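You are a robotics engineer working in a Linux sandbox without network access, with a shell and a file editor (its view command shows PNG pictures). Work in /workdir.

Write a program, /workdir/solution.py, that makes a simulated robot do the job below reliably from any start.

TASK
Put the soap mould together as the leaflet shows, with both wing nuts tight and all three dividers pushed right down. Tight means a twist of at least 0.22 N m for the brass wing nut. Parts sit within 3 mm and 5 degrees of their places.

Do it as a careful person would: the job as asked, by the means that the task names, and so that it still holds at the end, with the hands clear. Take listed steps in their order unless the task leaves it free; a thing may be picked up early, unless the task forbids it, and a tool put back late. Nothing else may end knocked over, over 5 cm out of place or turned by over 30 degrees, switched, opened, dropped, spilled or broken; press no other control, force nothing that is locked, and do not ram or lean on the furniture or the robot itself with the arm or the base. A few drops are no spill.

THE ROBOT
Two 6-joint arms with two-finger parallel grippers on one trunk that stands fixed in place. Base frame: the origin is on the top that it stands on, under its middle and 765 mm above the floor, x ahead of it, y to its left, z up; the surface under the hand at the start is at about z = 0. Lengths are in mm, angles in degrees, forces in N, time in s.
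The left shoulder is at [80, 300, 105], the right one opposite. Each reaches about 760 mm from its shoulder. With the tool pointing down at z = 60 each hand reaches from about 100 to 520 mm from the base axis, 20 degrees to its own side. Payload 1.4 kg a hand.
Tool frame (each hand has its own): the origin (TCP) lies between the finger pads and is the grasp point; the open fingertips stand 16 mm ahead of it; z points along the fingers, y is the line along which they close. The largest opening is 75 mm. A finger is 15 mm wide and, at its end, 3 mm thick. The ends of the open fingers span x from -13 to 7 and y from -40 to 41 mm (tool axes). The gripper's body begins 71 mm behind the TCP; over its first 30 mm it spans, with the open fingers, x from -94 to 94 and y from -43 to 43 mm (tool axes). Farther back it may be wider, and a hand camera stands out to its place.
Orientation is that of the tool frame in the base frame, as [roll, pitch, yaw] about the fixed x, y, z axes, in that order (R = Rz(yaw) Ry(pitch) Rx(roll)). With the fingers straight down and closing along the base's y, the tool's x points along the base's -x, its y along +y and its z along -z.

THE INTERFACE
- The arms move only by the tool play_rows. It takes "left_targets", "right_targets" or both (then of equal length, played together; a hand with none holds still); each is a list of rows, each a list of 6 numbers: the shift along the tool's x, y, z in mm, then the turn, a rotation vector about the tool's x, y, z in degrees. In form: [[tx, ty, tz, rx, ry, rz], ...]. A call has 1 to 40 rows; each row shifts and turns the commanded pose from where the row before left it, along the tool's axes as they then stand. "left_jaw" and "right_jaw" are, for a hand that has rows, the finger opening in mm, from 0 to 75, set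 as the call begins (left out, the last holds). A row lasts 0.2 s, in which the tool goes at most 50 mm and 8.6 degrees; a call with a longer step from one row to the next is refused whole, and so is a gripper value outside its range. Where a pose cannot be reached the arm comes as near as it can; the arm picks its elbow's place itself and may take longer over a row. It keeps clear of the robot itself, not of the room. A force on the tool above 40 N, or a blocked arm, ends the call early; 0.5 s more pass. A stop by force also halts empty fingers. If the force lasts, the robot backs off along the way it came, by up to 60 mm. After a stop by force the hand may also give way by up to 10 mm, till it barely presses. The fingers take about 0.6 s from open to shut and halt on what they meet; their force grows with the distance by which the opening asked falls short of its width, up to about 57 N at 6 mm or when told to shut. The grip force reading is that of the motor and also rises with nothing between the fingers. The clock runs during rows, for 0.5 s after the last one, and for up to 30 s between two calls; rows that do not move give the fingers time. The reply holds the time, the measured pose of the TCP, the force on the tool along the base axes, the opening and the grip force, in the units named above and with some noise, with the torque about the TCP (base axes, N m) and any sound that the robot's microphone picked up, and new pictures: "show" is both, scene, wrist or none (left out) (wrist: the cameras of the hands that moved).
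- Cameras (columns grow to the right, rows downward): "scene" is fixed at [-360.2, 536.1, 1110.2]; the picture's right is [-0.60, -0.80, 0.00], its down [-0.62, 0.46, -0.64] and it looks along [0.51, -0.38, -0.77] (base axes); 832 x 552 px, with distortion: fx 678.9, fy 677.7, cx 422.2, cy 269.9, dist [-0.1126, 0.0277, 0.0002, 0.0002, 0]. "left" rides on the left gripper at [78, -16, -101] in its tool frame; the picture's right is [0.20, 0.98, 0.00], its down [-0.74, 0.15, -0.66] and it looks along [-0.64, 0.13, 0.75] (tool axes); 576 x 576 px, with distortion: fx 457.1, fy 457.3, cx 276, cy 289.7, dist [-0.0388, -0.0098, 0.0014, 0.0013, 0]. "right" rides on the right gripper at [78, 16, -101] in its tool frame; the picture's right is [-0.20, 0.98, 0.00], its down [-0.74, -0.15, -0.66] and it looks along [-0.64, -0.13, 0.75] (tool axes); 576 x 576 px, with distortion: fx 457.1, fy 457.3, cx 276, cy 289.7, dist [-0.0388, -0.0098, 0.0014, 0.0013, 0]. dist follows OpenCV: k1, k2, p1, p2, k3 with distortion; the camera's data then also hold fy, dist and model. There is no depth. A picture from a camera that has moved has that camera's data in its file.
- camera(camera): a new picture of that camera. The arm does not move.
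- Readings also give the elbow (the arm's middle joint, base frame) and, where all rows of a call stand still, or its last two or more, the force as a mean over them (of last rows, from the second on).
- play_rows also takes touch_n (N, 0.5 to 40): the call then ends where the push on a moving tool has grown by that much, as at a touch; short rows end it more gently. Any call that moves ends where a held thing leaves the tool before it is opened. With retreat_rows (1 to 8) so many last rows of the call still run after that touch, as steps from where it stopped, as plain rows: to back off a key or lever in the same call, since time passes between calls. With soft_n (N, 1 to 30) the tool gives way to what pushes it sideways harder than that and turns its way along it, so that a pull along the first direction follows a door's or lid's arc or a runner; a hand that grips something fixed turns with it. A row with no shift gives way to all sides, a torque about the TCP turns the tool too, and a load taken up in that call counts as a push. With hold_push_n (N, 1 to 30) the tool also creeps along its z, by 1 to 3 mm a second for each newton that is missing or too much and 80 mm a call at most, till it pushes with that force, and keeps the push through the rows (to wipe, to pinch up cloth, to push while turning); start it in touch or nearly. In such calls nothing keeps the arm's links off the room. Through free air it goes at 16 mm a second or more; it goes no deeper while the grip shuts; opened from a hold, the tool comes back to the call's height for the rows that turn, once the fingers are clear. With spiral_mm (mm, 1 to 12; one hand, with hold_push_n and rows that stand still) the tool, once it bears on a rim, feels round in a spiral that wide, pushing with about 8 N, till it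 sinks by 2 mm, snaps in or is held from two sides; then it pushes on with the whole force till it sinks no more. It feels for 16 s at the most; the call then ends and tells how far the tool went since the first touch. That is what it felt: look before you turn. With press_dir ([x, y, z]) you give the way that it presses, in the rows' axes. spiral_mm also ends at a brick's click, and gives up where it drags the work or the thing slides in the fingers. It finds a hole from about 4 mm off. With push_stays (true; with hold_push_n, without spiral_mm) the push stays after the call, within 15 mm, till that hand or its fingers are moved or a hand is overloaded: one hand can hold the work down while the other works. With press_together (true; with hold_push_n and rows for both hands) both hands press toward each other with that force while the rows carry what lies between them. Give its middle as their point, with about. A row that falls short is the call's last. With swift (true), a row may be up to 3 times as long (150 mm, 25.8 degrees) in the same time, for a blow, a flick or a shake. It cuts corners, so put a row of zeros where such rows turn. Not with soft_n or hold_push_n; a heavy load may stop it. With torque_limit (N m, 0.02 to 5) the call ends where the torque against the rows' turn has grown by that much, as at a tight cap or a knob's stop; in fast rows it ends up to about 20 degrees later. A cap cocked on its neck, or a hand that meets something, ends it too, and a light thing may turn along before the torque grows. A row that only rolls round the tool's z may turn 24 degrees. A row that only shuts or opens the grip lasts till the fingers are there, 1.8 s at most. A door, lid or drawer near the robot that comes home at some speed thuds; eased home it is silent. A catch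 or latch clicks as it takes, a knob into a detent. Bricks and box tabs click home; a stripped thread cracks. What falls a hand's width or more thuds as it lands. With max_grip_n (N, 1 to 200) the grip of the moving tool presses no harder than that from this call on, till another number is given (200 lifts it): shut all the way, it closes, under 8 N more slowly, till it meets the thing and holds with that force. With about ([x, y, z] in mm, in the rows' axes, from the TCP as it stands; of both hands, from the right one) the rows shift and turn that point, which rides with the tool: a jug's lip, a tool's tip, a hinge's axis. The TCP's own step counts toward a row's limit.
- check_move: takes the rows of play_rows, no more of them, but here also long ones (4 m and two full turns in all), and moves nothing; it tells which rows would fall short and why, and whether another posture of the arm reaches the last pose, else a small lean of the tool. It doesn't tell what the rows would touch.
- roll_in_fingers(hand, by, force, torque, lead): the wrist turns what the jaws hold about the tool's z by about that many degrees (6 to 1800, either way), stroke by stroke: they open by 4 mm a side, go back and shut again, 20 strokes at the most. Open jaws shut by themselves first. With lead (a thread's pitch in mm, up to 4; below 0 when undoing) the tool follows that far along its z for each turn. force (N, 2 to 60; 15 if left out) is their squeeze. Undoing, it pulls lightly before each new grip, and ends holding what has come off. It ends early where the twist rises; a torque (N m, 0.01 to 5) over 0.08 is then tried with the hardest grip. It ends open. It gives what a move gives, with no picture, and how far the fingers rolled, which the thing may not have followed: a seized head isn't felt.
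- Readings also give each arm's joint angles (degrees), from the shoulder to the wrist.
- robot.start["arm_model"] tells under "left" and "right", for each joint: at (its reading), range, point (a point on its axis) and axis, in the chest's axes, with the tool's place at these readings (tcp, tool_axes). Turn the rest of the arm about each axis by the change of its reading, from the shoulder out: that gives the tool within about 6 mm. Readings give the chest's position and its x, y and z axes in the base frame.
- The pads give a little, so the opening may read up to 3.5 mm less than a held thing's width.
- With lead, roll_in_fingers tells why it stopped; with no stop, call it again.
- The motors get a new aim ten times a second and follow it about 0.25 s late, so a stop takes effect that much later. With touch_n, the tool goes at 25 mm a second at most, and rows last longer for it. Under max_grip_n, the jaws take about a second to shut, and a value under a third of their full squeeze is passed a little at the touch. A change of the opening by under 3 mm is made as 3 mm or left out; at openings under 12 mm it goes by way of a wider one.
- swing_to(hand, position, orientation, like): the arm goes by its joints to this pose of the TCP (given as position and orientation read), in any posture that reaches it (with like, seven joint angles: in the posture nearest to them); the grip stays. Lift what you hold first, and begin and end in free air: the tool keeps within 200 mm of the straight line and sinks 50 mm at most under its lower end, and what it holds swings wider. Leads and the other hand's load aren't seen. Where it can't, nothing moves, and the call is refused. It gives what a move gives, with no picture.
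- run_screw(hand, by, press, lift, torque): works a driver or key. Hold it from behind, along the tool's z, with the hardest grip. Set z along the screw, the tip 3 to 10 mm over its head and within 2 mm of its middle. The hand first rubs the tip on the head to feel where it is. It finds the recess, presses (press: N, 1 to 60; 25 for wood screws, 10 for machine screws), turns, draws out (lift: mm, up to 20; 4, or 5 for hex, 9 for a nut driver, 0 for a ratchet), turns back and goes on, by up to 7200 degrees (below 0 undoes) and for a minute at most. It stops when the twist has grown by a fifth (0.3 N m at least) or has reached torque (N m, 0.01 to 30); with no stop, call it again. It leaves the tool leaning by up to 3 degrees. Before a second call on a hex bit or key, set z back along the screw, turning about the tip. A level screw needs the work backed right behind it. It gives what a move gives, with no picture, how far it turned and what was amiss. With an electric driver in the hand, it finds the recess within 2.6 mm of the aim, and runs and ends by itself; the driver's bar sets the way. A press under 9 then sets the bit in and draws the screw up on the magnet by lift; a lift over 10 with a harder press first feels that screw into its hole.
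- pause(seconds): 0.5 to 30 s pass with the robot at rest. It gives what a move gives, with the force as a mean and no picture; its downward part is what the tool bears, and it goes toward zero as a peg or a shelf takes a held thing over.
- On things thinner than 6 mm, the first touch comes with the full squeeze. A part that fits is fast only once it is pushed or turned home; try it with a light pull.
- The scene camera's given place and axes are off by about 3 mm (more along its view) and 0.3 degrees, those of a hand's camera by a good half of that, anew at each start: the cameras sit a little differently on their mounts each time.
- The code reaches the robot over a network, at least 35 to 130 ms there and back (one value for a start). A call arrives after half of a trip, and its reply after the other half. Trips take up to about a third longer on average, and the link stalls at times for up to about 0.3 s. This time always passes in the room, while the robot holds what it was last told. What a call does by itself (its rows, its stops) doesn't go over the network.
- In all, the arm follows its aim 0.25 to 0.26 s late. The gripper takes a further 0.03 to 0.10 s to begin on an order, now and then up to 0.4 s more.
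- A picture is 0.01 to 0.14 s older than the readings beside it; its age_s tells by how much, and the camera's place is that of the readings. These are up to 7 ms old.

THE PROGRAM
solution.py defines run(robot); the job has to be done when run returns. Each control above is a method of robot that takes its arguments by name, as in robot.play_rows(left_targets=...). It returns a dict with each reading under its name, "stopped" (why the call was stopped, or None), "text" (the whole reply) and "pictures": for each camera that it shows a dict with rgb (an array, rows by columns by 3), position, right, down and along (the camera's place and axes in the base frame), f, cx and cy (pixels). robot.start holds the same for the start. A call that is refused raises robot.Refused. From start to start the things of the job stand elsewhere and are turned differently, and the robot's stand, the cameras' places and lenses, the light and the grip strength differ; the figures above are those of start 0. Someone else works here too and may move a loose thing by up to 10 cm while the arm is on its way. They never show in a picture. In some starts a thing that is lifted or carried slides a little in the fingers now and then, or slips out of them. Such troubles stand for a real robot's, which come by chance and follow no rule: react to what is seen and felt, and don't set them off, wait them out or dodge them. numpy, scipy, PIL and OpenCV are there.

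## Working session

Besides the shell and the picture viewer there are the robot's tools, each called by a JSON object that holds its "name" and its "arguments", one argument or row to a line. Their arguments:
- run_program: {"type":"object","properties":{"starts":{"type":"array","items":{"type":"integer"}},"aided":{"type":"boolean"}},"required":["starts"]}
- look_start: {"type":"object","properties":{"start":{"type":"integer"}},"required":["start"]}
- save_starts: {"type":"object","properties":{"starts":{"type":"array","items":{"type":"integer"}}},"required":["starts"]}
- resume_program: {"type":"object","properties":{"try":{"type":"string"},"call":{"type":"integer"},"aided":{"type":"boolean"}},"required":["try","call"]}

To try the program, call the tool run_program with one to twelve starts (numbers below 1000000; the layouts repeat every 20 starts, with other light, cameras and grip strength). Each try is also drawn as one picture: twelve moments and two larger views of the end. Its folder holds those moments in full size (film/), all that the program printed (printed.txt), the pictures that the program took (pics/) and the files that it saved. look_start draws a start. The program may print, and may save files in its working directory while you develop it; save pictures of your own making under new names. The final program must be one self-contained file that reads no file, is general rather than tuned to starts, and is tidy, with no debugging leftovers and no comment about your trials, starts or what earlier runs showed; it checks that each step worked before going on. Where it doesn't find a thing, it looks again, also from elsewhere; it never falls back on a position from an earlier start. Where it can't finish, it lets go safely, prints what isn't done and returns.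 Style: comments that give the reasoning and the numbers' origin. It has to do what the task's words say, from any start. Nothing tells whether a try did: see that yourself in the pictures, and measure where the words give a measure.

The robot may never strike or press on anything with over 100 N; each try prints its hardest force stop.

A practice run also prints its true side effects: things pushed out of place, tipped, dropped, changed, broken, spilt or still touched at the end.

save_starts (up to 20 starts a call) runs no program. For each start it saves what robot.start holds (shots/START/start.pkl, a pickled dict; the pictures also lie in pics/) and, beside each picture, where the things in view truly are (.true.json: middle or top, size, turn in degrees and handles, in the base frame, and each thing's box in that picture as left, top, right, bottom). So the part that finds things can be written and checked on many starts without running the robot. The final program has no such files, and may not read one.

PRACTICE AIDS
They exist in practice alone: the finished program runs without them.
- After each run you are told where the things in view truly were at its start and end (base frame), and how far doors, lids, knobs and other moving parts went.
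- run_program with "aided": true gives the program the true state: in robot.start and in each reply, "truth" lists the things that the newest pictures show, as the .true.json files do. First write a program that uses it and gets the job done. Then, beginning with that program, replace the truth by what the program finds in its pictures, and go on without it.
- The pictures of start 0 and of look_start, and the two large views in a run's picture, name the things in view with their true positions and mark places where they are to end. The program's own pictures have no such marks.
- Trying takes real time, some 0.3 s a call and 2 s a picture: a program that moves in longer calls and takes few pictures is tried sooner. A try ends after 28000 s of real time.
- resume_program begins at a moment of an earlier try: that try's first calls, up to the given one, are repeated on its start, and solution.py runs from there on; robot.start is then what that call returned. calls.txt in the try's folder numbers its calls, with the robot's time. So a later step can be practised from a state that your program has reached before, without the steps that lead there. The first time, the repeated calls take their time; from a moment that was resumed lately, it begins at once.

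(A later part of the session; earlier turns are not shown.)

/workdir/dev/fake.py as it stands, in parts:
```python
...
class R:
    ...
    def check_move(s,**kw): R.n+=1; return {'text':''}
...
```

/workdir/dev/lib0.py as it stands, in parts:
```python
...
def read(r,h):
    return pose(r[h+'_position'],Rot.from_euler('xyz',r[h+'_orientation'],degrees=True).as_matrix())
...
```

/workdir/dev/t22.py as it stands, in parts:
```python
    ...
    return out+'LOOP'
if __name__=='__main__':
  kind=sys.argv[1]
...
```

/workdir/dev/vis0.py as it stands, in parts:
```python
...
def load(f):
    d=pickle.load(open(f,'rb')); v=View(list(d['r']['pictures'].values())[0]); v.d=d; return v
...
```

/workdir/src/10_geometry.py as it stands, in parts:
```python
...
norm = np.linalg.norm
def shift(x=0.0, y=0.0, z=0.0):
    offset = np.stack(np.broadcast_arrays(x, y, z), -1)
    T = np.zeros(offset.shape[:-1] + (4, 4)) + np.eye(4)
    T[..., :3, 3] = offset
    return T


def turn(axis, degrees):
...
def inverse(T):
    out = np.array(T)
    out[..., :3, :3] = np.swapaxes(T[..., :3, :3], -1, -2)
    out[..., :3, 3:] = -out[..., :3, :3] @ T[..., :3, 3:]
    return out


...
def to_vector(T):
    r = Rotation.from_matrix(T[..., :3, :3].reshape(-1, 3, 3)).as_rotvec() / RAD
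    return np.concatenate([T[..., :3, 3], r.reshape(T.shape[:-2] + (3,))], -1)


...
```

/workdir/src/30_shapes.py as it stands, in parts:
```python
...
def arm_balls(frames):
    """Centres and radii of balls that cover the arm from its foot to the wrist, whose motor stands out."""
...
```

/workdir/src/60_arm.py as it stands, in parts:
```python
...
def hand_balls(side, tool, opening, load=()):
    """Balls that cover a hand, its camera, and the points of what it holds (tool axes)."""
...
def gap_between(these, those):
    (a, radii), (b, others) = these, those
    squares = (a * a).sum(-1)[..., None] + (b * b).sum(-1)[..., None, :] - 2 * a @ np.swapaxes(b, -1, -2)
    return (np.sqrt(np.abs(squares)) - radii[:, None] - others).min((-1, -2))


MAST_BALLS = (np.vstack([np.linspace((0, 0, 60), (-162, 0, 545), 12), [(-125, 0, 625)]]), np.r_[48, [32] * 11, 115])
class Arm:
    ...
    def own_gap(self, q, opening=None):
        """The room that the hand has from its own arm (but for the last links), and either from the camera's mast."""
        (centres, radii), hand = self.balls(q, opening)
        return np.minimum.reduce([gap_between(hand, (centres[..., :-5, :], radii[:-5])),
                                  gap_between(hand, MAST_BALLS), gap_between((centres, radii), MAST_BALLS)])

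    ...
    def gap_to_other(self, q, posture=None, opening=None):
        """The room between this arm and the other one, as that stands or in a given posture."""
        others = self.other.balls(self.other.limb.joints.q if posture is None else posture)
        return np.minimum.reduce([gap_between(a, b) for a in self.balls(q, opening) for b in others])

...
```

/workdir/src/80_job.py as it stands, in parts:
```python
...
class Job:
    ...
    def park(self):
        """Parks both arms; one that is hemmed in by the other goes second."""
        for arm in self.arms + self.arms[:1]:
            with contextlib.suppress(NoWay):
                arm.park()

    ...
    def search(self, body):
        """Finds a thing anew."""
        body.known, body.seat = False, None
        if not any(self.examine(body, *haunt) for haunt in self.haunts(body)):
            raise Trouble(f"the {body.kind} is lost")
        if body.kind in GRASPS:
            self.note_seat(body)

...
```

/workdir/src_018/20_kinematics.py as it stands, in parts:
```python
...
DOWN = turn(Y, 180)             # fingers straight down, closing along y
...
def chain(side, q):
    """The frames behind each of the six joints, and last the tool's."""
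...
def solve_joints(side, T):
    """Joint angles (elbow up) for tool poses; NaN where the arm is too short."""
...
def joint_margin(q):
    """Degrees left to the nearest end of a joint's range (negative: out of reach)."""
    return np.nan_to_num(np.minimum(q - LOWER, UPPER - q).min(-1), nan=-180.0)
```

```bash
cd /workdir && cat src/20_kinematics.py src/30_shapes.py
```

```text
# ----------------------------------------------------------------------------
# Kinematics. Link lengths and ranges are those of robot.start["arm_model"],
# squared up so that joints 2 to 4 are parallel and axes 5 and 6 meet, which
# gives the joint angles in closed form. side is +1 (left) or -1 (right).
# ----------------------------------------------------------------------------

LOWER = np.array([-148.0, -88, 2, -88, 2, -118])
UPPER = np.array([173.0, 118, 175, 88, 178, 118])
SHOULDER = (20.0, 0.0, 105.0)
UPPER_ARM = 264.0
FOREARM = (-60.2, 0.0, 245.2)
WRIST = 74.5
HAND = shift(44.1, 0, 166)
DOWN = turn(Y, 180)             # fingers straight down, closing along y


def foot(side):
    return shift(60, 300 * side, 0)


def chain(side, q):
    """The frames behind each of the six joints, and last the tool's."""
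    q = np.moveaxis(np.asarray(q, float), -1, 0)
    steps = [foot(side) @ turn(Z, -side * q[0]),
             shift(*SHOULDER) @ turn(Y, q[1]),
             shift(z=UPPER_ARM) @ turn(Y, q[2]),
             shift(*FOREARM) @ turn(Y, q[3]),
             shift(z=WRIST) @ turn(X, -side * (q[4] - 90)),
             turn(Z, -side * q[5]),
             HAND]
    return list(itertools.accumulate(steps, np.matmul))


def joint_motions(side, frames):
    """6 x 6: how the hand moves, in the outer axes, for a degree of each joint."""
    axes = ((Z, -side), (Y, 1), (Y, 1), (Y, 1), (X, -side), (Z, -side))
    return np.array([sign * adjoint(F)[:, 3 + k] for F, (k, sign) in zip(frames, axes)]).T


def solve_joints(side, T):
    """Joint angles (elbow up) for tool poses; NaN where the arm is too short."""
    W = inverse(foot(side)) @ T @ inverse(HAND)
    heading = np.degrees(np.arctan2(W[..., 1, 3], W[..., 0, 3]))
    W = inverse(shift(*SHOULDER)) @ turn(Z, -heading) @ W
    pitch = np.degrees(np.arctan2(W[..., 0, 2], W[..., 2, 2])) % 360
    sway = np.degrees(np.arcsin(np.clip(-W[..., 1, 2], -1, 1)))
    roll = np.degrees(np.arctan2(W[..., 1, 0], W[..., 1, 1]))
    x = W[..., 0, 3] - WRIST * np.sin(pitch * RAD)
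    z = W[..., 2, 3] - WRIST * np.cos(pitch * RAD)
    a, b = UPPER_ARM, norm(FOREARM)
    cosine = (x * x + z * z - a * a - b * b) / (2 * a * b)
    bend = np.arccos(np.where(np.abs(cosine) < 1, cosine, np.nan))
    q2 = np.degrees(np.arctan2(x, z) - np.arctan2(b * np.sin(bend), a + b * np.cos(bend)))
    q3 = np.degrees(bend - np.arctan2(FOREARM[0], FOREARM[2]))
    return np.stack([-side * heading, q2, q3, pitch - q2 - q3, 90 - side * sway, -side * roll], -1)


def joint_margin(q):
    """Degrees left to the nearest end of a joint's range (negative: out of reach)."""
    return np.nan_to_num(np.minimum(q - LOWER, UPPER - q).min(-1), nan=-180.0)


# ----------------------------------------------------------------------------
# Shapes, as unions of convex pieces. The sizes are measured on the parts by
# fitting their edges in close pictures. Each part's frame has z = 0 at its
# foot, x along its length and y across it.
# ----------------------------------------------------------------------------

def box(xs, ys, zs):
    return np.array(list(itertools.product(xs, ys, zs)), float)


def both(half, middle=0.0):
    return middle - half, middle + half


def circle(x, y, z, radius, count=20):
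    a = np.linspace(0, 2 * np.pi, count + 1)
    return np.c_[x + radius * np.cos(a), y + radius * np.sin(a), z + 0 * a]


def rod(x, y, radius, zs, count=20):
    return np.vstack([circle(x, y, z, radius, count)[:-1] for z in zs])


def comb(length, thickness, height, slots, width, span):
    """A plate with slots of that width, which reach over span in z."""
    ys = both(thickness / 2)
    xs = [-length / 2] + [x for s in slots for x in both(width / 2, s)] + [length / 2]
    spine = (0, span[0]) if span[0] > 0 else (span[1], height)
    return [box(both(length / 2), ys, spine)] + [box(xs[i:i + 2], ys, span) for i in range(0, len(xs), 2)]


def hull_edges(hull):
    """(from, to, normal, normal) for the edges of a convex hull, without its faces' diagonals."""
    for i, neighbours in enumerate(hull.neighbors):
        for j in neighbours[neighbours > i]:
            m, n = hull.equations[[i, j], :3]
            if m @ n < 0.9999:
                a, b = np.intersect1d(hull.simplices[i], hull.simplices[j])
                yield hull.points[a], hull.points[b], m, n


COLOURS = ("wood", "felt", "blue", "white", "brass")


class Shape:
    """Convex pieces, with points along the edges that a picture can show.

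    marks are lines that lie on a face, like the rim of a hole: (points, normal).
    """

    def __init__(self, pieces, marks=(), step=3.0, colour="wood"):
        self.pieces = pieces
        self.corners = np.vstack(pieces)
        self.middle = (self.corners.min(0) + self.corners.max(0)) / 2
        self.radius = norm(self.corners - self.middle, axis=1).max()
        hulls = [ConvexHull(p) for p in pieces]
        faces = [np.unique(h.equations.round(5), axis=0) for h in hulls]
        self.planes = np.vstack(faces)
        self.first_plane = np.cumsum([0] + [len(f) for f in faces[:-1]])
        edges = [e for h in hulls for e in hull_edges(h)]
        edges += [(a, b, n, n) for line, n in marks for a, b in zip(line, line[1:])]
        a, b, m, n = np.array(edges, float).transpose(1, 0, 2)
        counts = np.ceil(norm(b - a, axis=1) / step).astype(int)
        edge = np.repeat(np.arange(len(a)), counts)
        along = np.concatenate([(np.arange(c) + 0.5) / c for c in counts])
        points = a[edge] + along[:, None] * (b - a)[edge]
        m, n = m[edge], n[edge]
        # An edge is real where an odd number of the four quarters round it is
        # solid; with an even number it is a seam in a face, or buried.
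        solid = sum(self.depth(points + 0.03 * d) > 0 for d in (m - n, n - m, m + n))
        cosine = (m * n).sum(1)
        keep = (solid % 2 == 0) | (cosine > 0.9999)
        self.points, self.edge = points[keep], edge[keep]
        self.tangents = unit(b - a)[self.edge]
        self.normals = np.stack([m, n], 1)[keep]
        # Facets under 35 degrees apart stand for a round surface.
        self.rounded = ((cosine > 0.82) & (cosine < 0.9999))[keep]
        self.spacing = (norm(b - a, axis=1) / counts)[self.edge]
        self.skin = self.scatter(hulls, 400 if self.radius > 150 else 160)
        self.colours = np.full(len(self.skin), COLOURS.index(colour))

    def scatter(self, hulls, count):
        """Points strewn evenly over the surface, at which a picture should have the shape's colour."""
        random = np.random.default_rng(0)
        triangles = np.concatenate([h.points[h.simplices] for h in hulls])
        normals = np.concatenate([h.equations[:, :3] for h in hulls])
        areas = norm(np.cross(triangles[:, 1] - triangles[:, 0], triangles[:, 2] - triangles[:, 0]), axis=1)
        i = random.choice(len(areas), 4 * count, p=areas / areas.sum())
        points = np.einsum("nj,njk->nk", random.dirichlet((1, 1, 1), len(i)), triangles[i])
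        return points[self.depth(points + 0.1 * normals[i]) < 0][:count]

    def depth(self, points):
        """How far inside the shape the points lie (negative: outside)."""
        heights = points @ self.planes[:, :3].T + self.planes[:, 3]
        return -np.maximum.reduceat(heights, self.first_plane, -1).min(-1)

    def hides(self, eye, points, slack=0.25):
        """Which points the shape hides from the eye; slack spares those on its surface."""
        slope = (points - eye) @ self.planes[:, :3].T
        slope[slope == 0] = 1e-9
        t = -(self.planes[:, :3] @ eye + self.planes[:, 3] + slack) / slope
        enter = np.maximum.reduceat(np.where(slope < 0, t, 0), self.first_plane, 1)
        leave = np.minimum.reduceat(np.where(slope > 0, t, 1), self.first_plane, 1)
        return (np.maximum(enter, 0) < np.minimum(leave, 1)).any(1)

    def facing(self, eye):
        """The edge points that can show from there; round surfaces show only their outline."""
        front = np.einsum("nfk,nk->nf", self.normals, eye - self.points) > 0
        return np.flatnonzero(np.where(self.rounded, front[:, 0] != front[:, 1], front.any(1)))


UP = (0.0, 0.0, 1.0)
BASE_TOP, GROOVE_FLOOR, GROOVE_Y = 20.0, 16.0, 51.2
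STUD_X, STUD_TOP = 122.3, 92.0
NOTCH_X, SLOT_X = 99.2, 31.1
WALL_TOP = 76.0                 # of the sides and ends, once in the mould
BOARD_TOP = 8.0
WING_TIP = (22.7, 15.7)         # radius and height of a wing's outermost point
NUT_BITES, PITCH = 7.3, 1.25    # a nut slides down the stud to that far over the lug; the thread is M8
NUT_LYING = 117.0               # the tilt at which a nut rests on its boss and both wings


def base_shape():
    """It is 280 x 170, but its rounded edges show 0.4 mm further in."""
    length, width = 139.6, 84.6
    groove, upper = both(6.35, GROOVE_Y), (GROOVE_FLOOR, BASE_TOP)
    pieces = [box(both(length), both(width), (0.5, GROOVE_FLOOR)), box(both(length), both(groove[0]), upper)]
    for s in (-1, 1):
        pieces += [box(both(length), (s * groove[1], s * width), upper), rod(s * STUD_X, 0, 3.9, (BASE_TOP, STUD_TOP - 1))]
        pieces += [box((t * 120.9, t * length), (s * groove[0], s * groove[1]), upper) for t in (-1, 1)]
    return Shape(pieces)


def end_shape():
    """The lug lies toward -y, the two ribs toward +y."""
    lug = box(both(14.75), (-37, -6), (44, 56))
    ribs = [box((s * 2.45, s * 7.45), (6, 10), (0, 54)) for s in (-1, 1)]
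    plate = comb(150, 12, 56, both(GROOVE_Y), 12.8, (0, 29))
    return Shape(plate + [lug] + ribs, [(circle(0, NOTCH_X - STUD_X, 56, 4.7, 12), UP)])


def nut_shape():
    """z is the thread's axis and the wings lie along x."""
    wing = ((7.9, 4), (19.5, 8.5), WING_TIP, (20, 22.5), (12, 21.8), (7.9, 13))
    wings = [np.array([(s * r, y, z) for r, z in wing for y in both(2.25)]) for s in (-1, 1)]
    bore = [(circle(0, 0, 11, 4.3, 12), UP), (circle(0, 0, 0, 4.3, 12), (0, 0, -1))]
    return Shape([rod(0, 0, 8.8, (0, 11))] + wings, bore, step=1.5, colour="brass")


def board_shape(racks):
    """A felt board with racks, each two rails: (x, y, length, gap)."""
    rails = [box(both(length / 2, x), (y + s * gap / 2, y + s * (gap / 2 + 6.2)), (BOARD_TOP, 23))
             for x, y, length, gap in racks for s in (-1, 1)]
    felt = np.array([(132.2 * x, 102.2 * y, BOARD_TOP) for x, y in ((1, 1), (-1, 1), (-1, -1), (1, -1), (1, 1))])
    shape = Shape([box(both(140), both(110), (0, BOARD_TOP))] + rails, [(felt, UP)])
    shape.colours[(np.abs(shape.skin) < felt[0] + 0.01).all(1)] = COLOURS.index("felt")
    return shape


def leaflet_shape():
    """A panel that leans back; it is cut into strips so that a map of heights shows the slope."""
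    zs = np.linspace(0, 265, 12)
    return Shape([np.array([(x, y, z) for z in pair for x in both(210) for y in both(2, 94 - 0.575 * z)])
                  for pair in zip(zs, zs[1:])], step=8.0, colour="white")


# Where the parts stand on their boards.
LEFT_RACKS = {"side": [(0, 0), (0, 70)], "long": [(0, -70)]}
RIGHT_RACKS = {"end": [(40, 75), (40, 5)], "short": [(-60, -78), (65, -78)]}

SHAPES = {
    "base": base_shape(),
    "side": Shape(comb(240, 12, 60, both(NOTCH_X), 13, (32, 60))),
    "end": end_shape(),
    "long": Shape(comb(185, 4, 68, both(SLOT_X), 4.7, (34, 68)), colour="white"),
    "short": Shape(comb(88.5, 4, 68, [0], 4.8, (0, 34)), colour="blue"),
    "nut": nut_shape(),
    "left board": board_shape([(x, y, 140, 12.3) for x, y in LEFT_RACKS["side"]]
                              + [(x, y, 120, 4.3) for x, y in LEFT_RACKS["long"]]),
    "right board": board_shape([(x + d, y, 15.6, 12.7) for x, y in RIGHT_RACKS["end"] for d in both(28.2)]
                               + [(x, y, 70, 4.5) for x, y in RIGHT_RACKS["short"]]),
    "leaflet": leaflet_shape(),
}

# The tilts about its length at which a part can come to rest: standing, lying, and leaning on something.
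# The other things only stand.
RESTS = {"side": [(0, 180), (90,), (45, 70, 110, 135)],
         "end": [(0, 180), (55, -90), (-50, 90, -130)],
         "long": [(0,), (90,), (30, 60, 120, 150)],
         "short": [(0,), (90,), (30, 60, 120, 150)],
         "nut": [(0, 180), (65, 90, NUT_LYING)]}

# The robot's own outline. A finger (that on +y, its pad at y = 0) has at each
# z its back x, the y of its inner face and the y of its outer face.
FINGER_FRONT = 4.4
FINGER_TIP = 17.0
FINGER_PROFILE = ((FINGER_TIP, -6, 0.3, 1.8), (15, -9, 0.3, 3.5), (1, -21.4, 0.4, 6.2), (-9, -30.6, 1.1, 8),
                  (-19, -39.7, 1.7, 12), (-34, -53.6, 2.7, 18.4), (-50, -70, 3, 24), (-71, -94, 3, 29))
FINGER = [np.array([(x, y, z) for z, back, *ys in pair for x in (back, FINGER_FRONT) for y in ys])
          for pair in zip(FINGER_PROFILE, FINGER_PROFILE[1:])]
PALM = [box((-94, 8), both(45), (-92, -66)), rod(-44, 0, 31, (-200, -92), 8)]
MAST = [rod(0, 0, 45, (0, 100), 12), np.vstack([circle(0, 0, 75, 26), circle(-162, 0, 545, 26)]),
        box((-190, -65), both(55), (540, 715))]


def hand_pieces(opening):
    return [(p + (0, opening / 2, 0)) * (1, s, 1) for p in FINGER for s in (-1, 1)] + PALM


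def camera_pieces(side):
    """The camera's case behind its lens, and the bracket that carries it."""
    return [box((65, 105), both(22, -16 * side), (-132, -88)), box((-15, 70), both(18), (-135, -112))]


def arm_balls(frames):
    """Centres and radii of balls that cover the arm from its foot to the wrist, whose motor stands out."""
    def point(link, *xyz):
        return apply(frames[link], np.array([xyz], float))[..., 0, :]

    links = ((point(0, 0, 0, 0), point(1, 0, 0, 0), 3, 48), (point(1, 0, 0, 0), point(2, 0, 0, 0), 8, 42),
             (point(2, FOREARM[0], 0, 0), point(3, 0, 0, 0), 8, 38), (point(3, 0, 0, 0), point(4, 0, 0, 0), 2, 45),
             (point(3, -66, 0, 70), point(4, 0, 0, 0), 1, 46))
    centres = [a + (b - a) * t for a, b, count, _ in links for t in np.linspace(0, 1, count)]
    return np.stack(centres, -2), np.array([r for _, _, count, r in links for _ in range(count)], float)
```

View /workdir/start0/pics/000_scene.png

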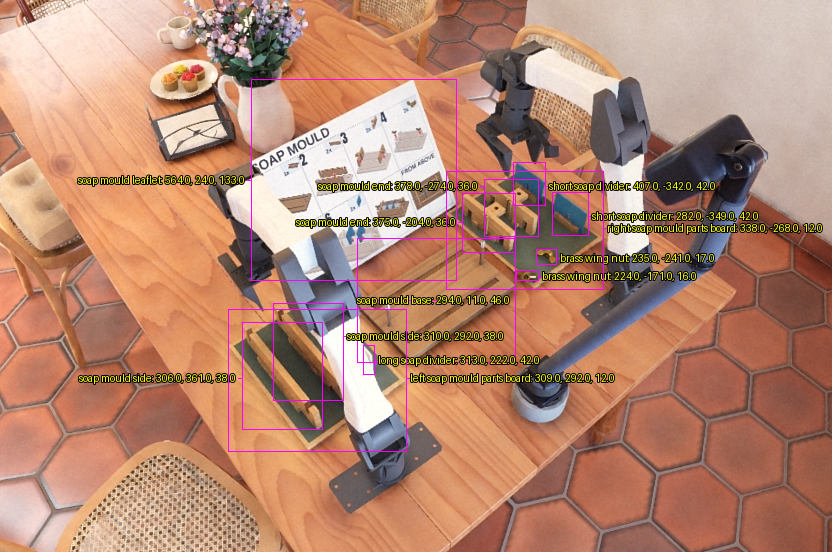

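```bash
cd /workdir && cat dev/build.py && cat dev/hooks.py && ls dev && cat dev/t24.py && ls runs
```

```text
# build.py final | dev [state.pkl] [experiment.py]
import sys,glob,base64,re
src=''.join(open(f).read() for f in sorted(glob.glob('/workdir/src/*.py')))
if sys.argv[1]=='final':
    src=''.join(l for l in src.splitlines(True) if not l.rstrip().endswith('# dev'))
else:
    state=[a for a in sys.argv[2:] if a.endswith('.pkl')]
    src+='\nRESUME = %r\n'%(base64.b64encode(open(state[0],'rb').read()).decode() if state else '')+open('/workdir/dev/hooks.py').read()
    for a in sys.argv[2:]:
        if a.endswith('.py'): src+='\n'+open(a).read()
compile(src,'solution.py','exec')
open('/workdir/solution.py','w').write(src);print(len(src.splitlines()),'lines')

# ---- development hooks (not part of the final program) ----
import pickle, io, base64, zlib, time, traceback, os
np.set_printoptions(precision=2, suppress=True, linewidth=200)
COUNT_CHECKS = True
_D = dict(calls=0, t=0.0, log=[], replies=[], n=0, truth=None, dir='.', t0=time.time())
def dev(*a):
    def f(x):
        if isinstance(x, (float, np.floating)): return '%.2f' % x
        if isinstance(x, tuple): return '(' + ' '.join(map(f, x)) + ')'
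        if isinstance(x, np.ndarray) and x.ndim == 1: return '[' + ' '.join('%.1f' % v for v in x) + ']'
        return str(x)
    with open(_D['dir'] + '/log.txt', 'a') as o: o.write('%d %.0fs ' % (_D['calls'], _D['t']) + ' '.join(map(f, a)) + '\n')
class _Spy:
    def __init__(self, robot): self.r = robot; self.start = robot.start; self.Refused = robot.Refused
    def __getattr__(self, name):
        def call(**kw):
            r = getattr(self.r, name)(**kw)
            if name == 'check_move' and not COUNT_CHECKS: return r
            _D['calls'] += 1; _D['t'] = r.get('time_s', _D['t'])
            if r.get('truth'): _watch(r); _D['truth'] = r['truth']
            s = dict(r); s['pictures'] = {k: {a: b for a, b in p.items() if a != 'rgb'} for k, p in (r.get('pictures') or {}).items()}
            _D['replies'].append((_D['calls'], name, kw, s))
            if r.get('stopped'): dev('STOPPED', r['stopped'])
            if name == 'play_rows':
                for k in r:
                    if not k.startswith(('left', 'right', 'chest', 'stopped', 'text', 'time_s', 'truth', 'pictures')): dev('KEY', k, r[k])
            return r
        return call
class _P(pickle.Pickler):
    def persistent_id(self, o):
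        if isinstance(o, _Spy): return ('robot',)
        if isinstance(o, type) and globals().get(o.__name__) is o and o is not Rotation: return ('class', o.__name__)
        if isinstance(o, Shape):
            for k, v in SHAPES.items():
                if v is o: return ('shape', k)
        if isinstance(o, np.ndarray) and o.size > 200000: return ('big', o.shape, str(o.dtype))
class _U(pickle.Unpickler):
    robot = None
    def persistent_load(self, p):
        if p[0] == 'robot': return self.robot
        if p[0] == 'class': return globals()[p[1]]
        if p[0] == 'shape': return SHAPES[p[1]]
        return np.zeros(p[1], p[2])
def _load(data, robot):
    u = _U(io.BytesIO(zlib.decompress(data))); u.robot = robot; return u.load()
def checkpoint(job, label, **extra):
    b = io.BytesIO(); _P(b).dump((job, _D['calls'], extra))
    open(_D['dir'] + '/state_%d_%s.pkl' % (_D['calls'], label.replace(' ', '_')), 'wb').write(zlib.compress(b.getvalue()))
    dev('CHECKPOINT', label, 'real %.0fs' % (time.time() - _D['t0']))
def _overlay(w, view):
    im = view.rgb[..., ::-1].copy()
    c = Contour(view, view.camera.pose(), w.known(), w.known()); a = agreement(*view.match(c.pixels, c.bins), 1.5)
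    for u, k in zip(c.pixels, a): cv2.circle(im, tuple(map(int, np.round(u * 16))), 11, (255, 0, 255) if k < .4 else (0, 255, 0), -1, cv2.LINE_AA, 4)
    return im
_see = World.see
def _see_logged(self, view, watch=(), **kw):
    name = [n for n, l in self.limbs.items() if l.camera is view.camera] or ['scene']
    T0 = view.camera.pose()
    v = _see(self, view, watch, **kw)
    dev('    see', name[0], '%.1f/%.2f' % apart(T0, view.camera.pose()), ' '.join('%s%s:%.0f/%.2f' % ('*' * (b in watch), b.kind[:2], *x) for b, x in v.items() if x[0] > 8 or b in watch))
    cv2.imwrite(_D['dir'] + '/o%04d_%s.jpg' % (_D['calls'], name[0]), _overlay(self, view), [1, 85])
    return v
World.see = _see_logged
def run(robot):
    spy = _Spy(robot)
    try:
        if RESUME:
            job, _D['calls'], extra = _load(base64.b64decode(RESUME), spy)
            _D['first'] = _D['calls']
            for a in job.arms: a.__dict__.setdefault('refused', np.zeros((0, 6)))
        else:
            s = dict(robot.start); pickle.dump(s, open(_D['dir'] + '/start.pkl', 'wb'))
            job, extra = Job(spy), {}
        if 'experiment' in globals(): experiment(job, **extra)
        else: job.run()
    except Exception:
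        dev(traceback.format_exc()); print(traceback.format_exc()[-120:])
    finally:
        pickle.dump(_D['replies'], open(_D['dir'] + '/replies.pkl', 'wb'))
        dev('END real %.0fs' % (time.time() - _D['t0']))
def _true(name):
    return [x for x in _D['truth'] or [] if x['name'].endswith(name)]
def _watch(r):
    old = _D['truth'] or []
    for x in r['truth']:
        same = [o for o in old if o['name'] == x['name']]
        if not same or len(same) < sum(o['name'] == x['name'] for o in r['truth']): continue
        o = min(same, key=lambda o: norm(np.subtract(o['centre'], x['centre'])))
        hand = min(norm(np.subtract(x['centre'], r.get(h + '_position', (0, 0, 999)))) for h in ('left', 'right'))
        if norm(np.subtract(o['centre'], x['centre'])) > 4 and hand > 65: dev('MOVED', x['name'], o['centre'], o['yaw'], '->', x['centre'], x['yaw'], x['tilt'])
a1.py
a2.py
armerr.py
armerr2.py
build.py
bundle.pkl
bundle.py
c1.py
c2.py
calls.py
cams0.pkl
col.py
e1.py
e2.py
e3.py
ed.py
env.py
fake.py
finger.py
hooks.py
j1.py
lg.sh
lib0.py
meas.py
mont.py
nl.sh
noscrew.py
nutfit.py
replay.py
shapefit.py
showb.py
sides.py
sim0.py
t1.py
t2.py
t20.py
t21.py
t22.py
t23.py
t24.py
t3.py
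t4.py
t5.py
t6.py
t7.py
t8.py
t9.py
t_scene.py
topng.py
vis0.py
x1.py
x2.py
x20.py
x3.py
x4.py
x5.py
exec(open('/workdir/dev/replay.py').read())
for s in sys.argv[2:]:
    run=f'{sys.argv[1]}_start{s}'; R={n:(nm,k,r) for n,nm,k,r in pickle.load(open(f'/workdir/runs/{run}/replies.pkl','rb'))}; seen=set()
    for l in open(f'/workdir/runs/{run}/log.txt'):
        if 'TROUBLE' in l and ('too near' in l or 'free way' in l or 'short' in l):
            n=int(l.split()[0])
            if n in seen: continue
            seen.add(n); job,_=resume(run,n); a=job.left if 'left' in l else job.right
            if not len(a.refused): continue
            q=a.refused[-1]; (c,r),hand=a.balls(q); T=a.limb.frames(q)[-1]
            m=re.search(r'\(row \d+: ([^;]*)',R[n][2]['text'])
            print(s,n,a.name[0],l.split()[-1],q.round().astype(int),T[:3,3].round().astype(int),'arm %.0f mast %.0f %.0f other %.0f crowd %d'%(gap_between(hand,(c[:-5],r[:-5])),gap_between(hand,MAST_BALLS),gap_between((c,r),MAST_BALLS),a.gap_to_other(q),a.crowding(q[None],a.terrain(),a.limb.opening)[0]),m.group(1)[-18:] if m else '')
002_start0
003_start11
003_start2
004_start22
005_start0
006_start0
007_start0
008_start0
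009_start0
010_start0
011_start0
012_start0
013_start0
014_start0
015_start0
016_start1
016_start2
016_start3
016_start4
017_start1
017_start2
017_start3
017_start4
018_start1
018_start2
018_start3
018_start4
018_start5
018_start6
018_start7
018_start8
019_start0
019_start1
020_start0
021_start1
021_start3
021_start4
021_start5
021_start6
021_start7
021_start8
021_start9
022_start1
022_start3
022_start4
022_start5
022_start6
022_start7
022_start8
022_start9
```

```bash
cd /workdir && cat > dev/x30.py <<'EOF'
def experiment(job):
    job.park()
    rnd = np.random.default_rng(0); out = []
    for arm, count in ((job.right, 900), (job.left, 300)):
        N = 40000
        T = shift(rnd.uniform(60, 330, N), -arm.side * rnd.uniform(-480, 120, N), rnd.uniform(10, 260, N)) @ turn(Z, rnd.uniform(0, 360, N)) @ turn(Y, 65 * np.sqrt(rnd.uniform(0, 1, N))) @ turn(Z, rnd.uniform(0, 360, N)) @ DOWN
        q = solve_joints(arm.side, T); q = q[joint_margin(q) > 2]
        g = arm.own_gap(q, 75); q = q[(g > -25) & (g < 55) & (arm.gap_to_other(q) > 60)][:count]
        for k in q:
            path = np.linspace(arm.limb.joints.q, k, 13)[1:]
            aims = chain(arm.side, path)[-1]
            rows = to_vector(inverse(np.concatenate([[arm.aim], aims[:-1]])) @ aims)
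            text = job.robot.r.check_move(**{arm.name + "_targets": rows.tolist()})["text"]
            out.append((arm.side, k, text))
    pickle.dump(out, open('checks.pkl', 'wb'))
EOF
python3 dev/build.py dev dev/x30.py
```

```text
2565 lines
```

{"name": "run_program", "arguments": {
  "starts": [0],
  "aided": true
}}

```text
start 0: the program ran to its end; ended at 138 s after 1204 calls; force stops 0; side effects: none; picture: runs/023_start0/film.png
truly, at the start (base frame, mm): soap mould base middle [294.0, 11.0, 46.0], turned -87.0 degrees; soap mould side middle [306.0, 361.0, 38.0], turned 3.0 degrees; soap mould end middle [375.0, -204.0, 36.0], turned -87.0 degrees; short soap divider middle [282.0, -349.0, 42.0], turned 3.0 degrees; soap mould side middle [310.0, 292.0, 38.0], turned 3.0 degrees; soap mould end middle [378.0, -274.0, 36.0], turned -87.0 degrees; short soap divider middle [407.0, -342.0, 42.0], turned 3.0 degrees; long soap divider middle [313.0, 222.0, 42.0], turned 3.0 degrees; brass wing nut middle [224.0, -171.0, 16.0], turned 41.0 degrees; brass wing nut middle [235.0, -241.0, 17.0], turned -167.0 degrees; right soap mould parts board middle [338.0, -268.0, 12.0], turned -87.0 degrees; left soap mould parts board middle [309.0, 292.0, 12.0], turned -87.0 degrees; soap mould leaflet middle [564.0, 24.0, 133.0], turned -86.0 degrees
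truly, at the end (base frame, mm): soap mould base middle [294.0, 11.0, 46.0], turned -87.0 degrees; soap mould side middle [306.0, 361.0, 38.0], turned 3.0 degrees; soap mould end middle [375.0, -204.0, 36.0], turned -87.0 degrees; short soap divider middle [282.0, -349.0, 42.0], turned 3.0 degrees; soap mould side middle [310.0, 292.0, 38.0], turned 3.0 degrees; soap mould end middle [378.0, -274.0, 36.0], turned -87.0 degrees; short soap divider middle [407.0, -342.0, 42.0], turned 3.0 degrees; long soap divider middle [313.0, 222.0, 42.0], turned 3.0 degrees; brass wing nut middle [224.0, -171.0, 16.0], turned 41.0 degrees; brass wing nut middle [235.0, -241.0, 17.0], turned -167.0 degrees; left soap mould parts board middle [309.0, 292.0, 12.0], turned -87.0 degrees; right soap mould parts board middle [338.0, -268.0, 12.0], turned -87.0 degrees; soap mould leaflet middle [564.0, 24.0, 133.0], turned -86.0 degrees
```

```bash
cd /workdir && cat dev/sim0.py dev/replay.py && cat > dev/t30.py <<'EOF'
import glob,pickle
exec(''.join(open(f).read() for f in sorted(glob.glob('/workdir/src/*.py'))[:7]))
np.set_printoptions(precision=1, suppress=True, linewidth=200)
D=pickle.load(open('/workdir/runs/023_start0/checks.pkl','rb'))
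C=collections.Counter(re.sub(r'[-\d.]+','#',re.sub(r'(\d+, )+','',t))[:420] for s,q,t in D)
if __name__=='__main__':
    for t,n in C.most_common(8): print(n,t,'\n')
EOF
python3 dev/t30.py
```

```text
exec(open('/workdir/dev/env.py').read())
def setup(s,upto='nut',tilt_lying=117):
    start=pickle.load(open(f'/workdir/shots/{s}/start.pkl','rb'));w=World(start);tr=truth(s)
    for b in w.bodies[:4]:
        t=[t for t in tr if t['name']==NAMES[b.kind]][0];b.place(None,shift(*t['centre'][:2])@turn(Z,t['yaw']+(90 if 'board' in b.kind else 180)),np.zeros(6))
    for b,t in zip(w.of('nut'),[t for t in tr if 'nut' in t['name']]*2):
        lay(w,b,t['centre'][:2],t['yaw'],tilt_lying if t['tilt']>60 else 0)
    for b in w.bodies: b.known=True
    arms=[Arm(None,w,n) for n in('left','right')];arms[0].other,arms[1].other=arms[1],arms[0]
    for kind in('side','end','nut','long','short'):
        if kind==upto: break
        for part,seats in zip(w.of(kind),seats_of(kind)): part.place(w.base,seats[0],np.zeros(6));part.seat=0
    return w,arms
def lay(w,b,xy,yaw,tilt):
    T=shift(*xy)@turn(Z,yaw)@turn(X,tilt)@shift(*-b.shape.middle)
    P=apply(T,b.shape.corners);b.place(None,shift(z=(Terrain(w.bodies[:3]).under(P)-P[:,2]).max())@T,np.zeros(6))
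def topview(w):
    h=Terrain(w.known()).heights[260:860,200:1320]
    return cv2.applyColorMap(np.uint8(np.sqrt(h.clip(0,100))*25),cv2.COLORMAP_VIRIDIS)[::-1,::-1].copy()
# exec(open('/workdir/dev/replay.py').read()); job=resume('runs/006_start0', 56); job.run()
import os; os.environ.setdefault('OPENBLAS_NUM_THREADS','1')
exec(open('/workdir/dev/env.py').read())
RESUME=''
exec(compile(open('/workdir/dev/hooks.py').read(),'hooks','exec'))
_F={}
def files_of(run):
    if run not in _F:
        R=[r[0] for r in pickle.load(open(run+'/replies.pkl','rb')) if r[3]['pictures']]
        fs=sorted(glob.glob(run+'/pics/*.png'),key=lambda f:int(f.split('/')[-1].split('_')[0]))
        _F[run]=dict(zip(R[::-1],fs[::-1]))
    return _F[run]
class Done(Exception): pass
class Fake:
    class Refused(Exception): pass
    def __init__(s,run,after=0):
        s.run=run; R=pickle.load(open(run+'/replies.pkl','rb')); s.R=[r for r in R if r[0]>after]; s.stop=1e9
        s.start=pickle.load(open(run+'/start.pkl','rb')) if os.path.exists(run+'/start.pkl') else None
    def __getattr__(s,name):
        def call(**kw):
            if not s.R or s.R[0][0]>s.stop: raise Done()
            n,nm,k,r=s.R.pop(0)
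            assert nm==name,(n,nm,name)
            for c,p in r['pictures'].items(): p['rgb']=cv2.imread(files_of(s.run)[n])[...,::-1].copy()
            return r
        return call
def resume(run,call=0,stop=1e9):
    run=run if run.startswith('/') else '/workdir/runs/'+run
    os.makedirs('/tmp/rp',exist_ok=True); os.system('rm -f /tmp/rp/*'); _D['dir']='/tmp/rp'
    f=Fake(run,call); f.stop=stop; spy=_Spy(f)
    if not call: return Job(spy),{}
    job,_D['calls'],extra=_load(open(sorted(glob.glob(run+'/state_%d_*'%call))[0],'rb').read(),spy)
    return job,extra
def picture_of(run,n):
    run=run if run.startswith('/') else '/workdir/runs/'+run
    f=files_of(run)[n]; p=json.load(open(f[:-4]+'.json')); p['rgb']=cv2.imread(f)[...,::-1].copy(); return f[:-4].split('_')[-1],p
def state_at(run,call):
    "the last checkpoint before a call, with the arms' readings of that call"
    ns=[int(f.split('state_')[1].split('_')[0]) for f in glob.glob(f'/workdir/runs/{run}/state_*')]
    job,extra=resume(run,max(n for n in ns if n<=call))
    r=[r for n,nm,k,r in pickle.load(open(f'/workdir/runs/{run}/replies.pkl','rb')) if n<=call and 'left_position' in r][-1]
    for a in job.arms: a.limb.note(r); a.aim=a.limb.read; a.jaw=a.limb.opening
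    return job
1124 every row is in reach 

40 right hand would fall short: row # (row #: the arm would meet the robot's body; short by # mm and # degrees; no clear posture reaches the last pose from here; it does with the tool turned by [#] degrees about the base axes) 

20 right hand would fall short: row # (row #: the arm would meet the robot's body; short by # mm and # degrees; no clear posture reaches the last pose from here) 

10 left hand would fall short: row # (row #: the arm would meet the robot's body; short by # mm and # degrees; no clear posture reaches the last pose from here; it does with the tool turned by [#] degrees about the base axes) 

6 left hand would fall short: row # (row #: the arm would meet the robot's body; short by # mm and # degrees; no clear posture reaches the last pose from here) 
```

```bash
cd /workdir && cat > dev/t31.py <<'EOF'
__name__='x'
exec(open('/workdir/dev/t30.py').read())
rows=[]
for s,q,t in D:
    F=chain(s,q); c,r=arm_balls(F); hand=hand_balls(s,F[-1],75)
    G=norm(hand[0][:,None]-c[None,:-5],axis=-1)-hand[1][:,None]-r[:-5]
    i,j=np.unravel_index(G.argmin(),G.shape)
    m=re.search(r'short by ([\d.]+) mm and ([\d.]+)',t)
    rows.append(('fall' in t,s,G.min(),i,j,gap_between(hand,MAST_BALLS),gap_between((c,r),MAST_BALLS),*q,*F[-1][:3,3],float(m.group(1)) if m else 0))
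R=np.array(rows,float)
np.set_printoptions(precision=0)
g=R[:,[2,5,6]]
for k,name in enumerate(('arm','mast','links')):
    sel=g.argmin(1)==k
    print(name,[(lo,int((sel&(g[:,k]>=lo)&(g[:,k]<lo+5)&(R[:,0]>0)).sum()),int((sel&(g[:,k]>=lo)&(g[:,k]<lo+5)).sum())) for lo in range(-25,55,5)])
B=R[R[:,0]>0]; print(B[np.argsort(-B[:,[2,5,6]].min(1))][:25].astype(int))
EOF
python3 dev/t31.py; python3 dev/t24.py 022 1 3 5 6 7 8 9 2>&1 | head -50
```

```text
arm [(-25, 21, 23), (-20, 13, 16), (-15, 6, 17), (-10, 7, 30), (-5, 7, 20), (0, 4, 21), (5, 2, 23), (10, 1, 20), (15, 0, 31), (20, 2, 177), (25, 0, 138), (30, 1, 142), (35, 0, 134), (40, 0, 91), (45, 0, 90), (50, 0, 91)]
mast [(-25, 3, 4), (-20, 1, 4), (-15, 2, 7), (-10, 2, 5), (-5, 0, 4), (0, 0, 12), (5, 0, 13), (10, 0, 8), (15, 1, 15), (20, 0, 7), (25, 0, 7), (30, 0, 16), (35, 0, 10), (40, 0, 4), (45, 0, 4), (50, 0, 4)]
links [(-25, 2, 2), (-20, 0, 0), (-15, 0, 0), (-10, 0, 1), (-5, 0, 0), (0, 0, 0), (5, 1, 1), (10, 0, 1), (15, 0, 3), (20, 0, 0), (25, 0, 2), (30, 0, 0), (35, 0, 1), (40, 0, 0), (45, 0, 0), (50, 0, 1)]
[[   1   -1   30    0   16  354  215  -76    3  127   72   94   28   98 -425   46    6]
 [   1   -1   22    6    2   40   83   73   -3  134   65   93   66   71 -155   24   16]
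 [   1   -1   20    7    1   60  198   31   13  155   37   32   92   87  -91   19   14]
 [   1   -1   25   10    1   17   92  136  -15  160   32  137  -54   73 -111   31    8]
 [   1    1   11   11    1   68  197   32   -2  156   42   44   60   67  122   25   30]
 [   1   -1    9    9    2   44    8   83   13  131   77   90  -87  117 -196   20   22]
 [   1   -1    8   11    1   38   97  138    8  159   43  149  -97   85 -101   33   24]
 [   1    1    7    3    2  102  113   80  -46  155   51  129   59  157  177   44    7]
 [   1   -1    3    7    2   34   92   92  -47  161   50  139  111  155 -149   39   14]
 [   1   -1    2    0    2  152  200   39  -54  165   38   76  -93  206 -186   17    6]
 [   1   -1    2    6    2  319  158 -105  -40  148   54   83   40   71 -446   49   13]
 [   1    1    1    7    2  138  119   61  -13  148   57  118  -73  217  253   38    6]
 [   1   -1   -2    8    1   78   72   68   24  129   76   98  -31  135 -235   28   16]
 [   1    1   -2    8    1  296  215  -87   33  129   79   97   29   61  364   30   15]
 [   1    1   -2    2    6   41   69   69   22  124   85   76  -31   73  209   59    7]
 [   1   -1   -2    0    2   28   89  124  -43  171   20  123  -53   76 -110   14   30]
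 [   1   -1   -2    8    1   81  102   63   10  131   77   76  -76  108 -211   27   10]
 [   1   -1   -2    7    1  306  215 -125   18  156   49   37   98  137 -464   12    7]
 [   1   -1   -4   10    4  252  215 -113    9  139   83   57  -69   93 -360   56   18]
 [   1   -1   -5   10    2   91   45   79   -3  148   62  131  -32  199 -249   56    5]
 [   1    1   -5   11    2  258  215  -47    6  147   76   43   99  233  266   66    5]
 [   1   -1   20    0   16   -6   13  100   13   81   85  108  -69   93   23  181    4]
 [   1    1   -7   10    1  305  215 -109   17  145   61   52   14  144  392   27   16]
 [   1   -1   -8    2    1  128  209   16  -52  171   19   48   13  167 -144   24   29]
 [   1   -1   -8    9    1   42   21  123   15  137   69  107  -27   79 -202   28   23]]
1 194 r short [ 57 -52 165  26 122  44] [ 219 -181   28] arm 11 mast 110 174 other 238 crowd 2 t the robot's body
1 195 r robot [ 44  17 119  80 109 -31] [ 226 -256   67] arm 23 mast 175 209 other 113 crowd 2 t the robot's body
1 450 r way [ 16 -18 133  66  90 102] [ 240 -212   67] arm 29 mast 224 215 other 370 crowd 2 
1 476 r robot [ 29 -18 140  59  69  76] [ 163 -140   60] arm 25 mast 136 213 other 327 crowd 2 t the robot's body
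5 209 r robot [ 18 -17 142  58  90 -38] [ 202 -279   29] arm 20 mast 192 204 other 429 crowd 2 t the robot's body
5 222 r way [ 38 -15 139  61  74  55] [ 123 -143   51] arm 39 mast 98 200 other 358 crowd 2 
5 276 l way [ 27 -15 138  62  71  75] [162 146  61] arm 29 mast 137 208 other 330 crowd 2 
6 508 r robot [ 44 -23 144  54  70 -77] [ 175 -175   28] arm 18 mast 129 200 other 349 crowd 2 t the robot's body
6 509 r robot [-37 -26 148  55  69 -83] [ 192 -376   21] arm 3 mast 282 179 other 471 crowd 2 t the robot's body
6 510 r robot [ 54 -21 143  53  80 -67] [ 174 -174   29] arm 22 mast 111 173 other 334 crowd 2 t the robot's body
6 511 r robot [-25 -25 147  54  79 -71] [ 193 -375   22] arm 5 mast 276 197 other 491 crowd 2 t the robot's body
7 375 l robot [ 45 -22 147  54  62 -89] [146 159  19] arm 23 mast 121 189 other 334 crowd 2 t the robot's body
7 376 l way [ 19 -13 142  64  63  61] [144 159  59] arm 18 mast 153 212 other 360 crowd 2 
7 377 l robot [ 45 -22 147  54  62 -89] [146 159  19] arm 23 mast 121 189 other 334 crowd 2 t the robot's body
7 378 l way [ 56 -24 138  63  72 -78] [144 158  59] arm 25 mast 116 177 other 321 crowd 2 
7 558 l way [ 20 -12 141  65  63  65] [144 157  60] arm 19 mast 152 212 other 354 crowd 2 
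9 437 r robot [-82   7 135  72  60  37] [ 179 -385   60] arm 16 mast 326 213 other 503 crowd 2 t the robot's body
9 438 r robot [-79   6 141  58  63  43] [ 181 -385   21] arm 22 mast 329 213 other 503 crowd 2 t the robot's body
9 439 r robot [-71  -9 145  55  71  55] [ 183 -382   21] arm 12 mast 323 213 other 499 crowd 2 t the robot's body
9 440 r robot [-63 -18 147  54  78  65] [ 184 -380   21] arm 6 mast 315 198 other 466 crowd 2 t the robot's body
9 441 r robot [-56 -24 148  54  87  73] [ 181 -384   21] arm 3 mast 312 172 other 450 crowd 2 t the robot's body
9 442 r robot [-82   7 135  72  60  37] [ 179 -385   60] arm 16 mast 326 213 other 503 crowd 2 t the robot's body
9 443 r robot [-79   6 141  58  63  43] [ 181 -385   21] arm 22 mast 329 213 other 503 crowd 2 t the robot's body
9 444 r robot [-71  -9 145  55  71  55] [ 183 -382   21] arm 12 mast 323 213 other 499 crowd 2 t the robot's body
9 445 r robot [-63 -18 147  54  78  65] [ 184 -380   21] arm 6 mast 315 198 other 466 crowd 2 t the robot's body
9 446 r robot [-56 -24 148  54  87  73] [ 181 -384   21] arm 3 mast 312 172 other 450 crowd 2 t the robot's body
```

```bash
cd /workdir && python3 - <<'EOF'
import pickle
for s,ns in ((1,(194,195,476)),(5,(209,)),(6,(508,509,510)),(7,(375,)),(9,(437,438,439))):
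    R={n:(nm,k,r) for n,nm,k,r in pickle.load(open(f'runs/022_start{s}/replies.pkl','rb'))}
    for n in ns:
        nm,k,r=R[n]
        m=n
        while 'left_joint angles' not in R[m][2]: m-=1
        side='left' if 'left_targets' in k else 'right'
        print(s,n,nm,R[m][2][side+'_joint angles'],R[m][2][side+'_opening'],r['text'][:230] if nm=='check_move' else [ (a,r[a]) for a in r if 'reach' in a])
EOF
```

```text
1 194 play_rows [58.4, -51.7, 0.0, 161.8, 30.2, 124.0, 44.8] 63.0 [('right hand out of reach, approached as far as the arm can', "row 1 (row 1: the arm would meet the robot's body; short by 4.0 mm and 0.0 degrees)")]
1 195 check_move [58.4, -51.7, 0.0, 161.8, 30.2, 124.0, 44.8] 63.0 right hand would fall short: row 1, 2, 3, 4, 5, 6, 7, 8, 9, 10, 11, 12 (row 1: the arm would meet the robot's body; short by 11.0 mm and 10.0 degrees; another posture of the arm reaches the last pose)
1 476 check_move [44.1, -11.0, 0.0, 130.8, 66.9, 64.3, -111.9] 74.9 right hand would fall short: row 6, 7, 8, 9, 10, 11, 12 (row 6: the arm would meet the robot's body; short by 7.0 mm and 15.0 degrees; another posture of the arm reaches the last pose)
5 209 check_move [32.0, -6.2, 0.0, 123.9, 80.7, 83.9, 22.3] 74.6 right hand would fall short: row 6, 7, 8, 9, 10, 11, 12 (row 6: the arm would meet the robot's body; short by 7.0 mm and 3.0 degrees; another posture of the arm reaches the last pose)
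6 508 check_move [49.8, -27.9, 0.0, 138.2, 58.9, 94.8, 37.2] 74.9 right hand would fall short: row 4, 5, 6, 7, 8, 9, 10, 11, 12 (row 4: the arm would meet the robot's body; short by 4.0 mm and 9.0 degrees; another posture of the arm reaches the last pose)
6 509 check_move [49.8, -27.9, 0.0, 138.2, 58.9, 94.8, 37.2] 74.9 right hand would fall short: row 3, 4, 5, 6, 7, 8, 9, 10, 11, 12 (row 3: the arm would meet the robot's body; short by 5.0 mm and 1.0 degrees; another posture of the arm reaches the last pose)
6 510 check_move [49.8, -27.9, 0.0, 138.2, 58.9, 94.8, 37.2] 74.9 right hand would fall short: row 4, 5, 6, 7, 8, 9, 10, 11, 12 (row 4: the arm would meet the robot's body; short by 3.0 mm and 7.0 degrees; another posture of the arm reaches the last pose)
7 375 check_move [66.9, -30.3, 0.0, 147.7, 49.4, 108.6, 46.2] 75.0 left hand would fall short: row 3, 4, 5, 6, 7, 8, 9, 10, 11, 12 (row 3: the arm would meet the robot's body; short by 4.0 mm and 8.0 degrees; another posture of the arm reaches the last pose)
9 437 check_move [-18.1, -16.0, 0.0, 138.9, 56.9, 89.7, -43.8] 74.8 right hand would fall short: row 3, 4, 5, 6, 7, 8, 9, 10, 11, 12 (row 3: the arm would meet the robot's body; short by 5.0 mm and 9.0 degrees; another posture of the arm reaches the last pose)
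9 438 check_move [-18.1, -16.0, 0.0, 138.9, 56.9, 89.7, -43.8] 74.8 right hand would fall short: row 3, 4, 5, 6, 7, 8, 9, 10, 11, 12 (row 3: the arm would meet the robot's body; short by 6.0 mm and 10.0 degrees; another posture of the arm reaches the last pose)
9 439 check_move [-18.1, -16.0, 0.0, 138.9, 56.9, 89.7, -43.8] 74.8 right hand would fall short: row 3, 4, 5, 6, 7, 8, 9, 10, 11, 12 (row 3: the arm would meet the robot's body; short by 7.0 mm and 14.0 degrees; another posture of the arm reaches the last pose)
```

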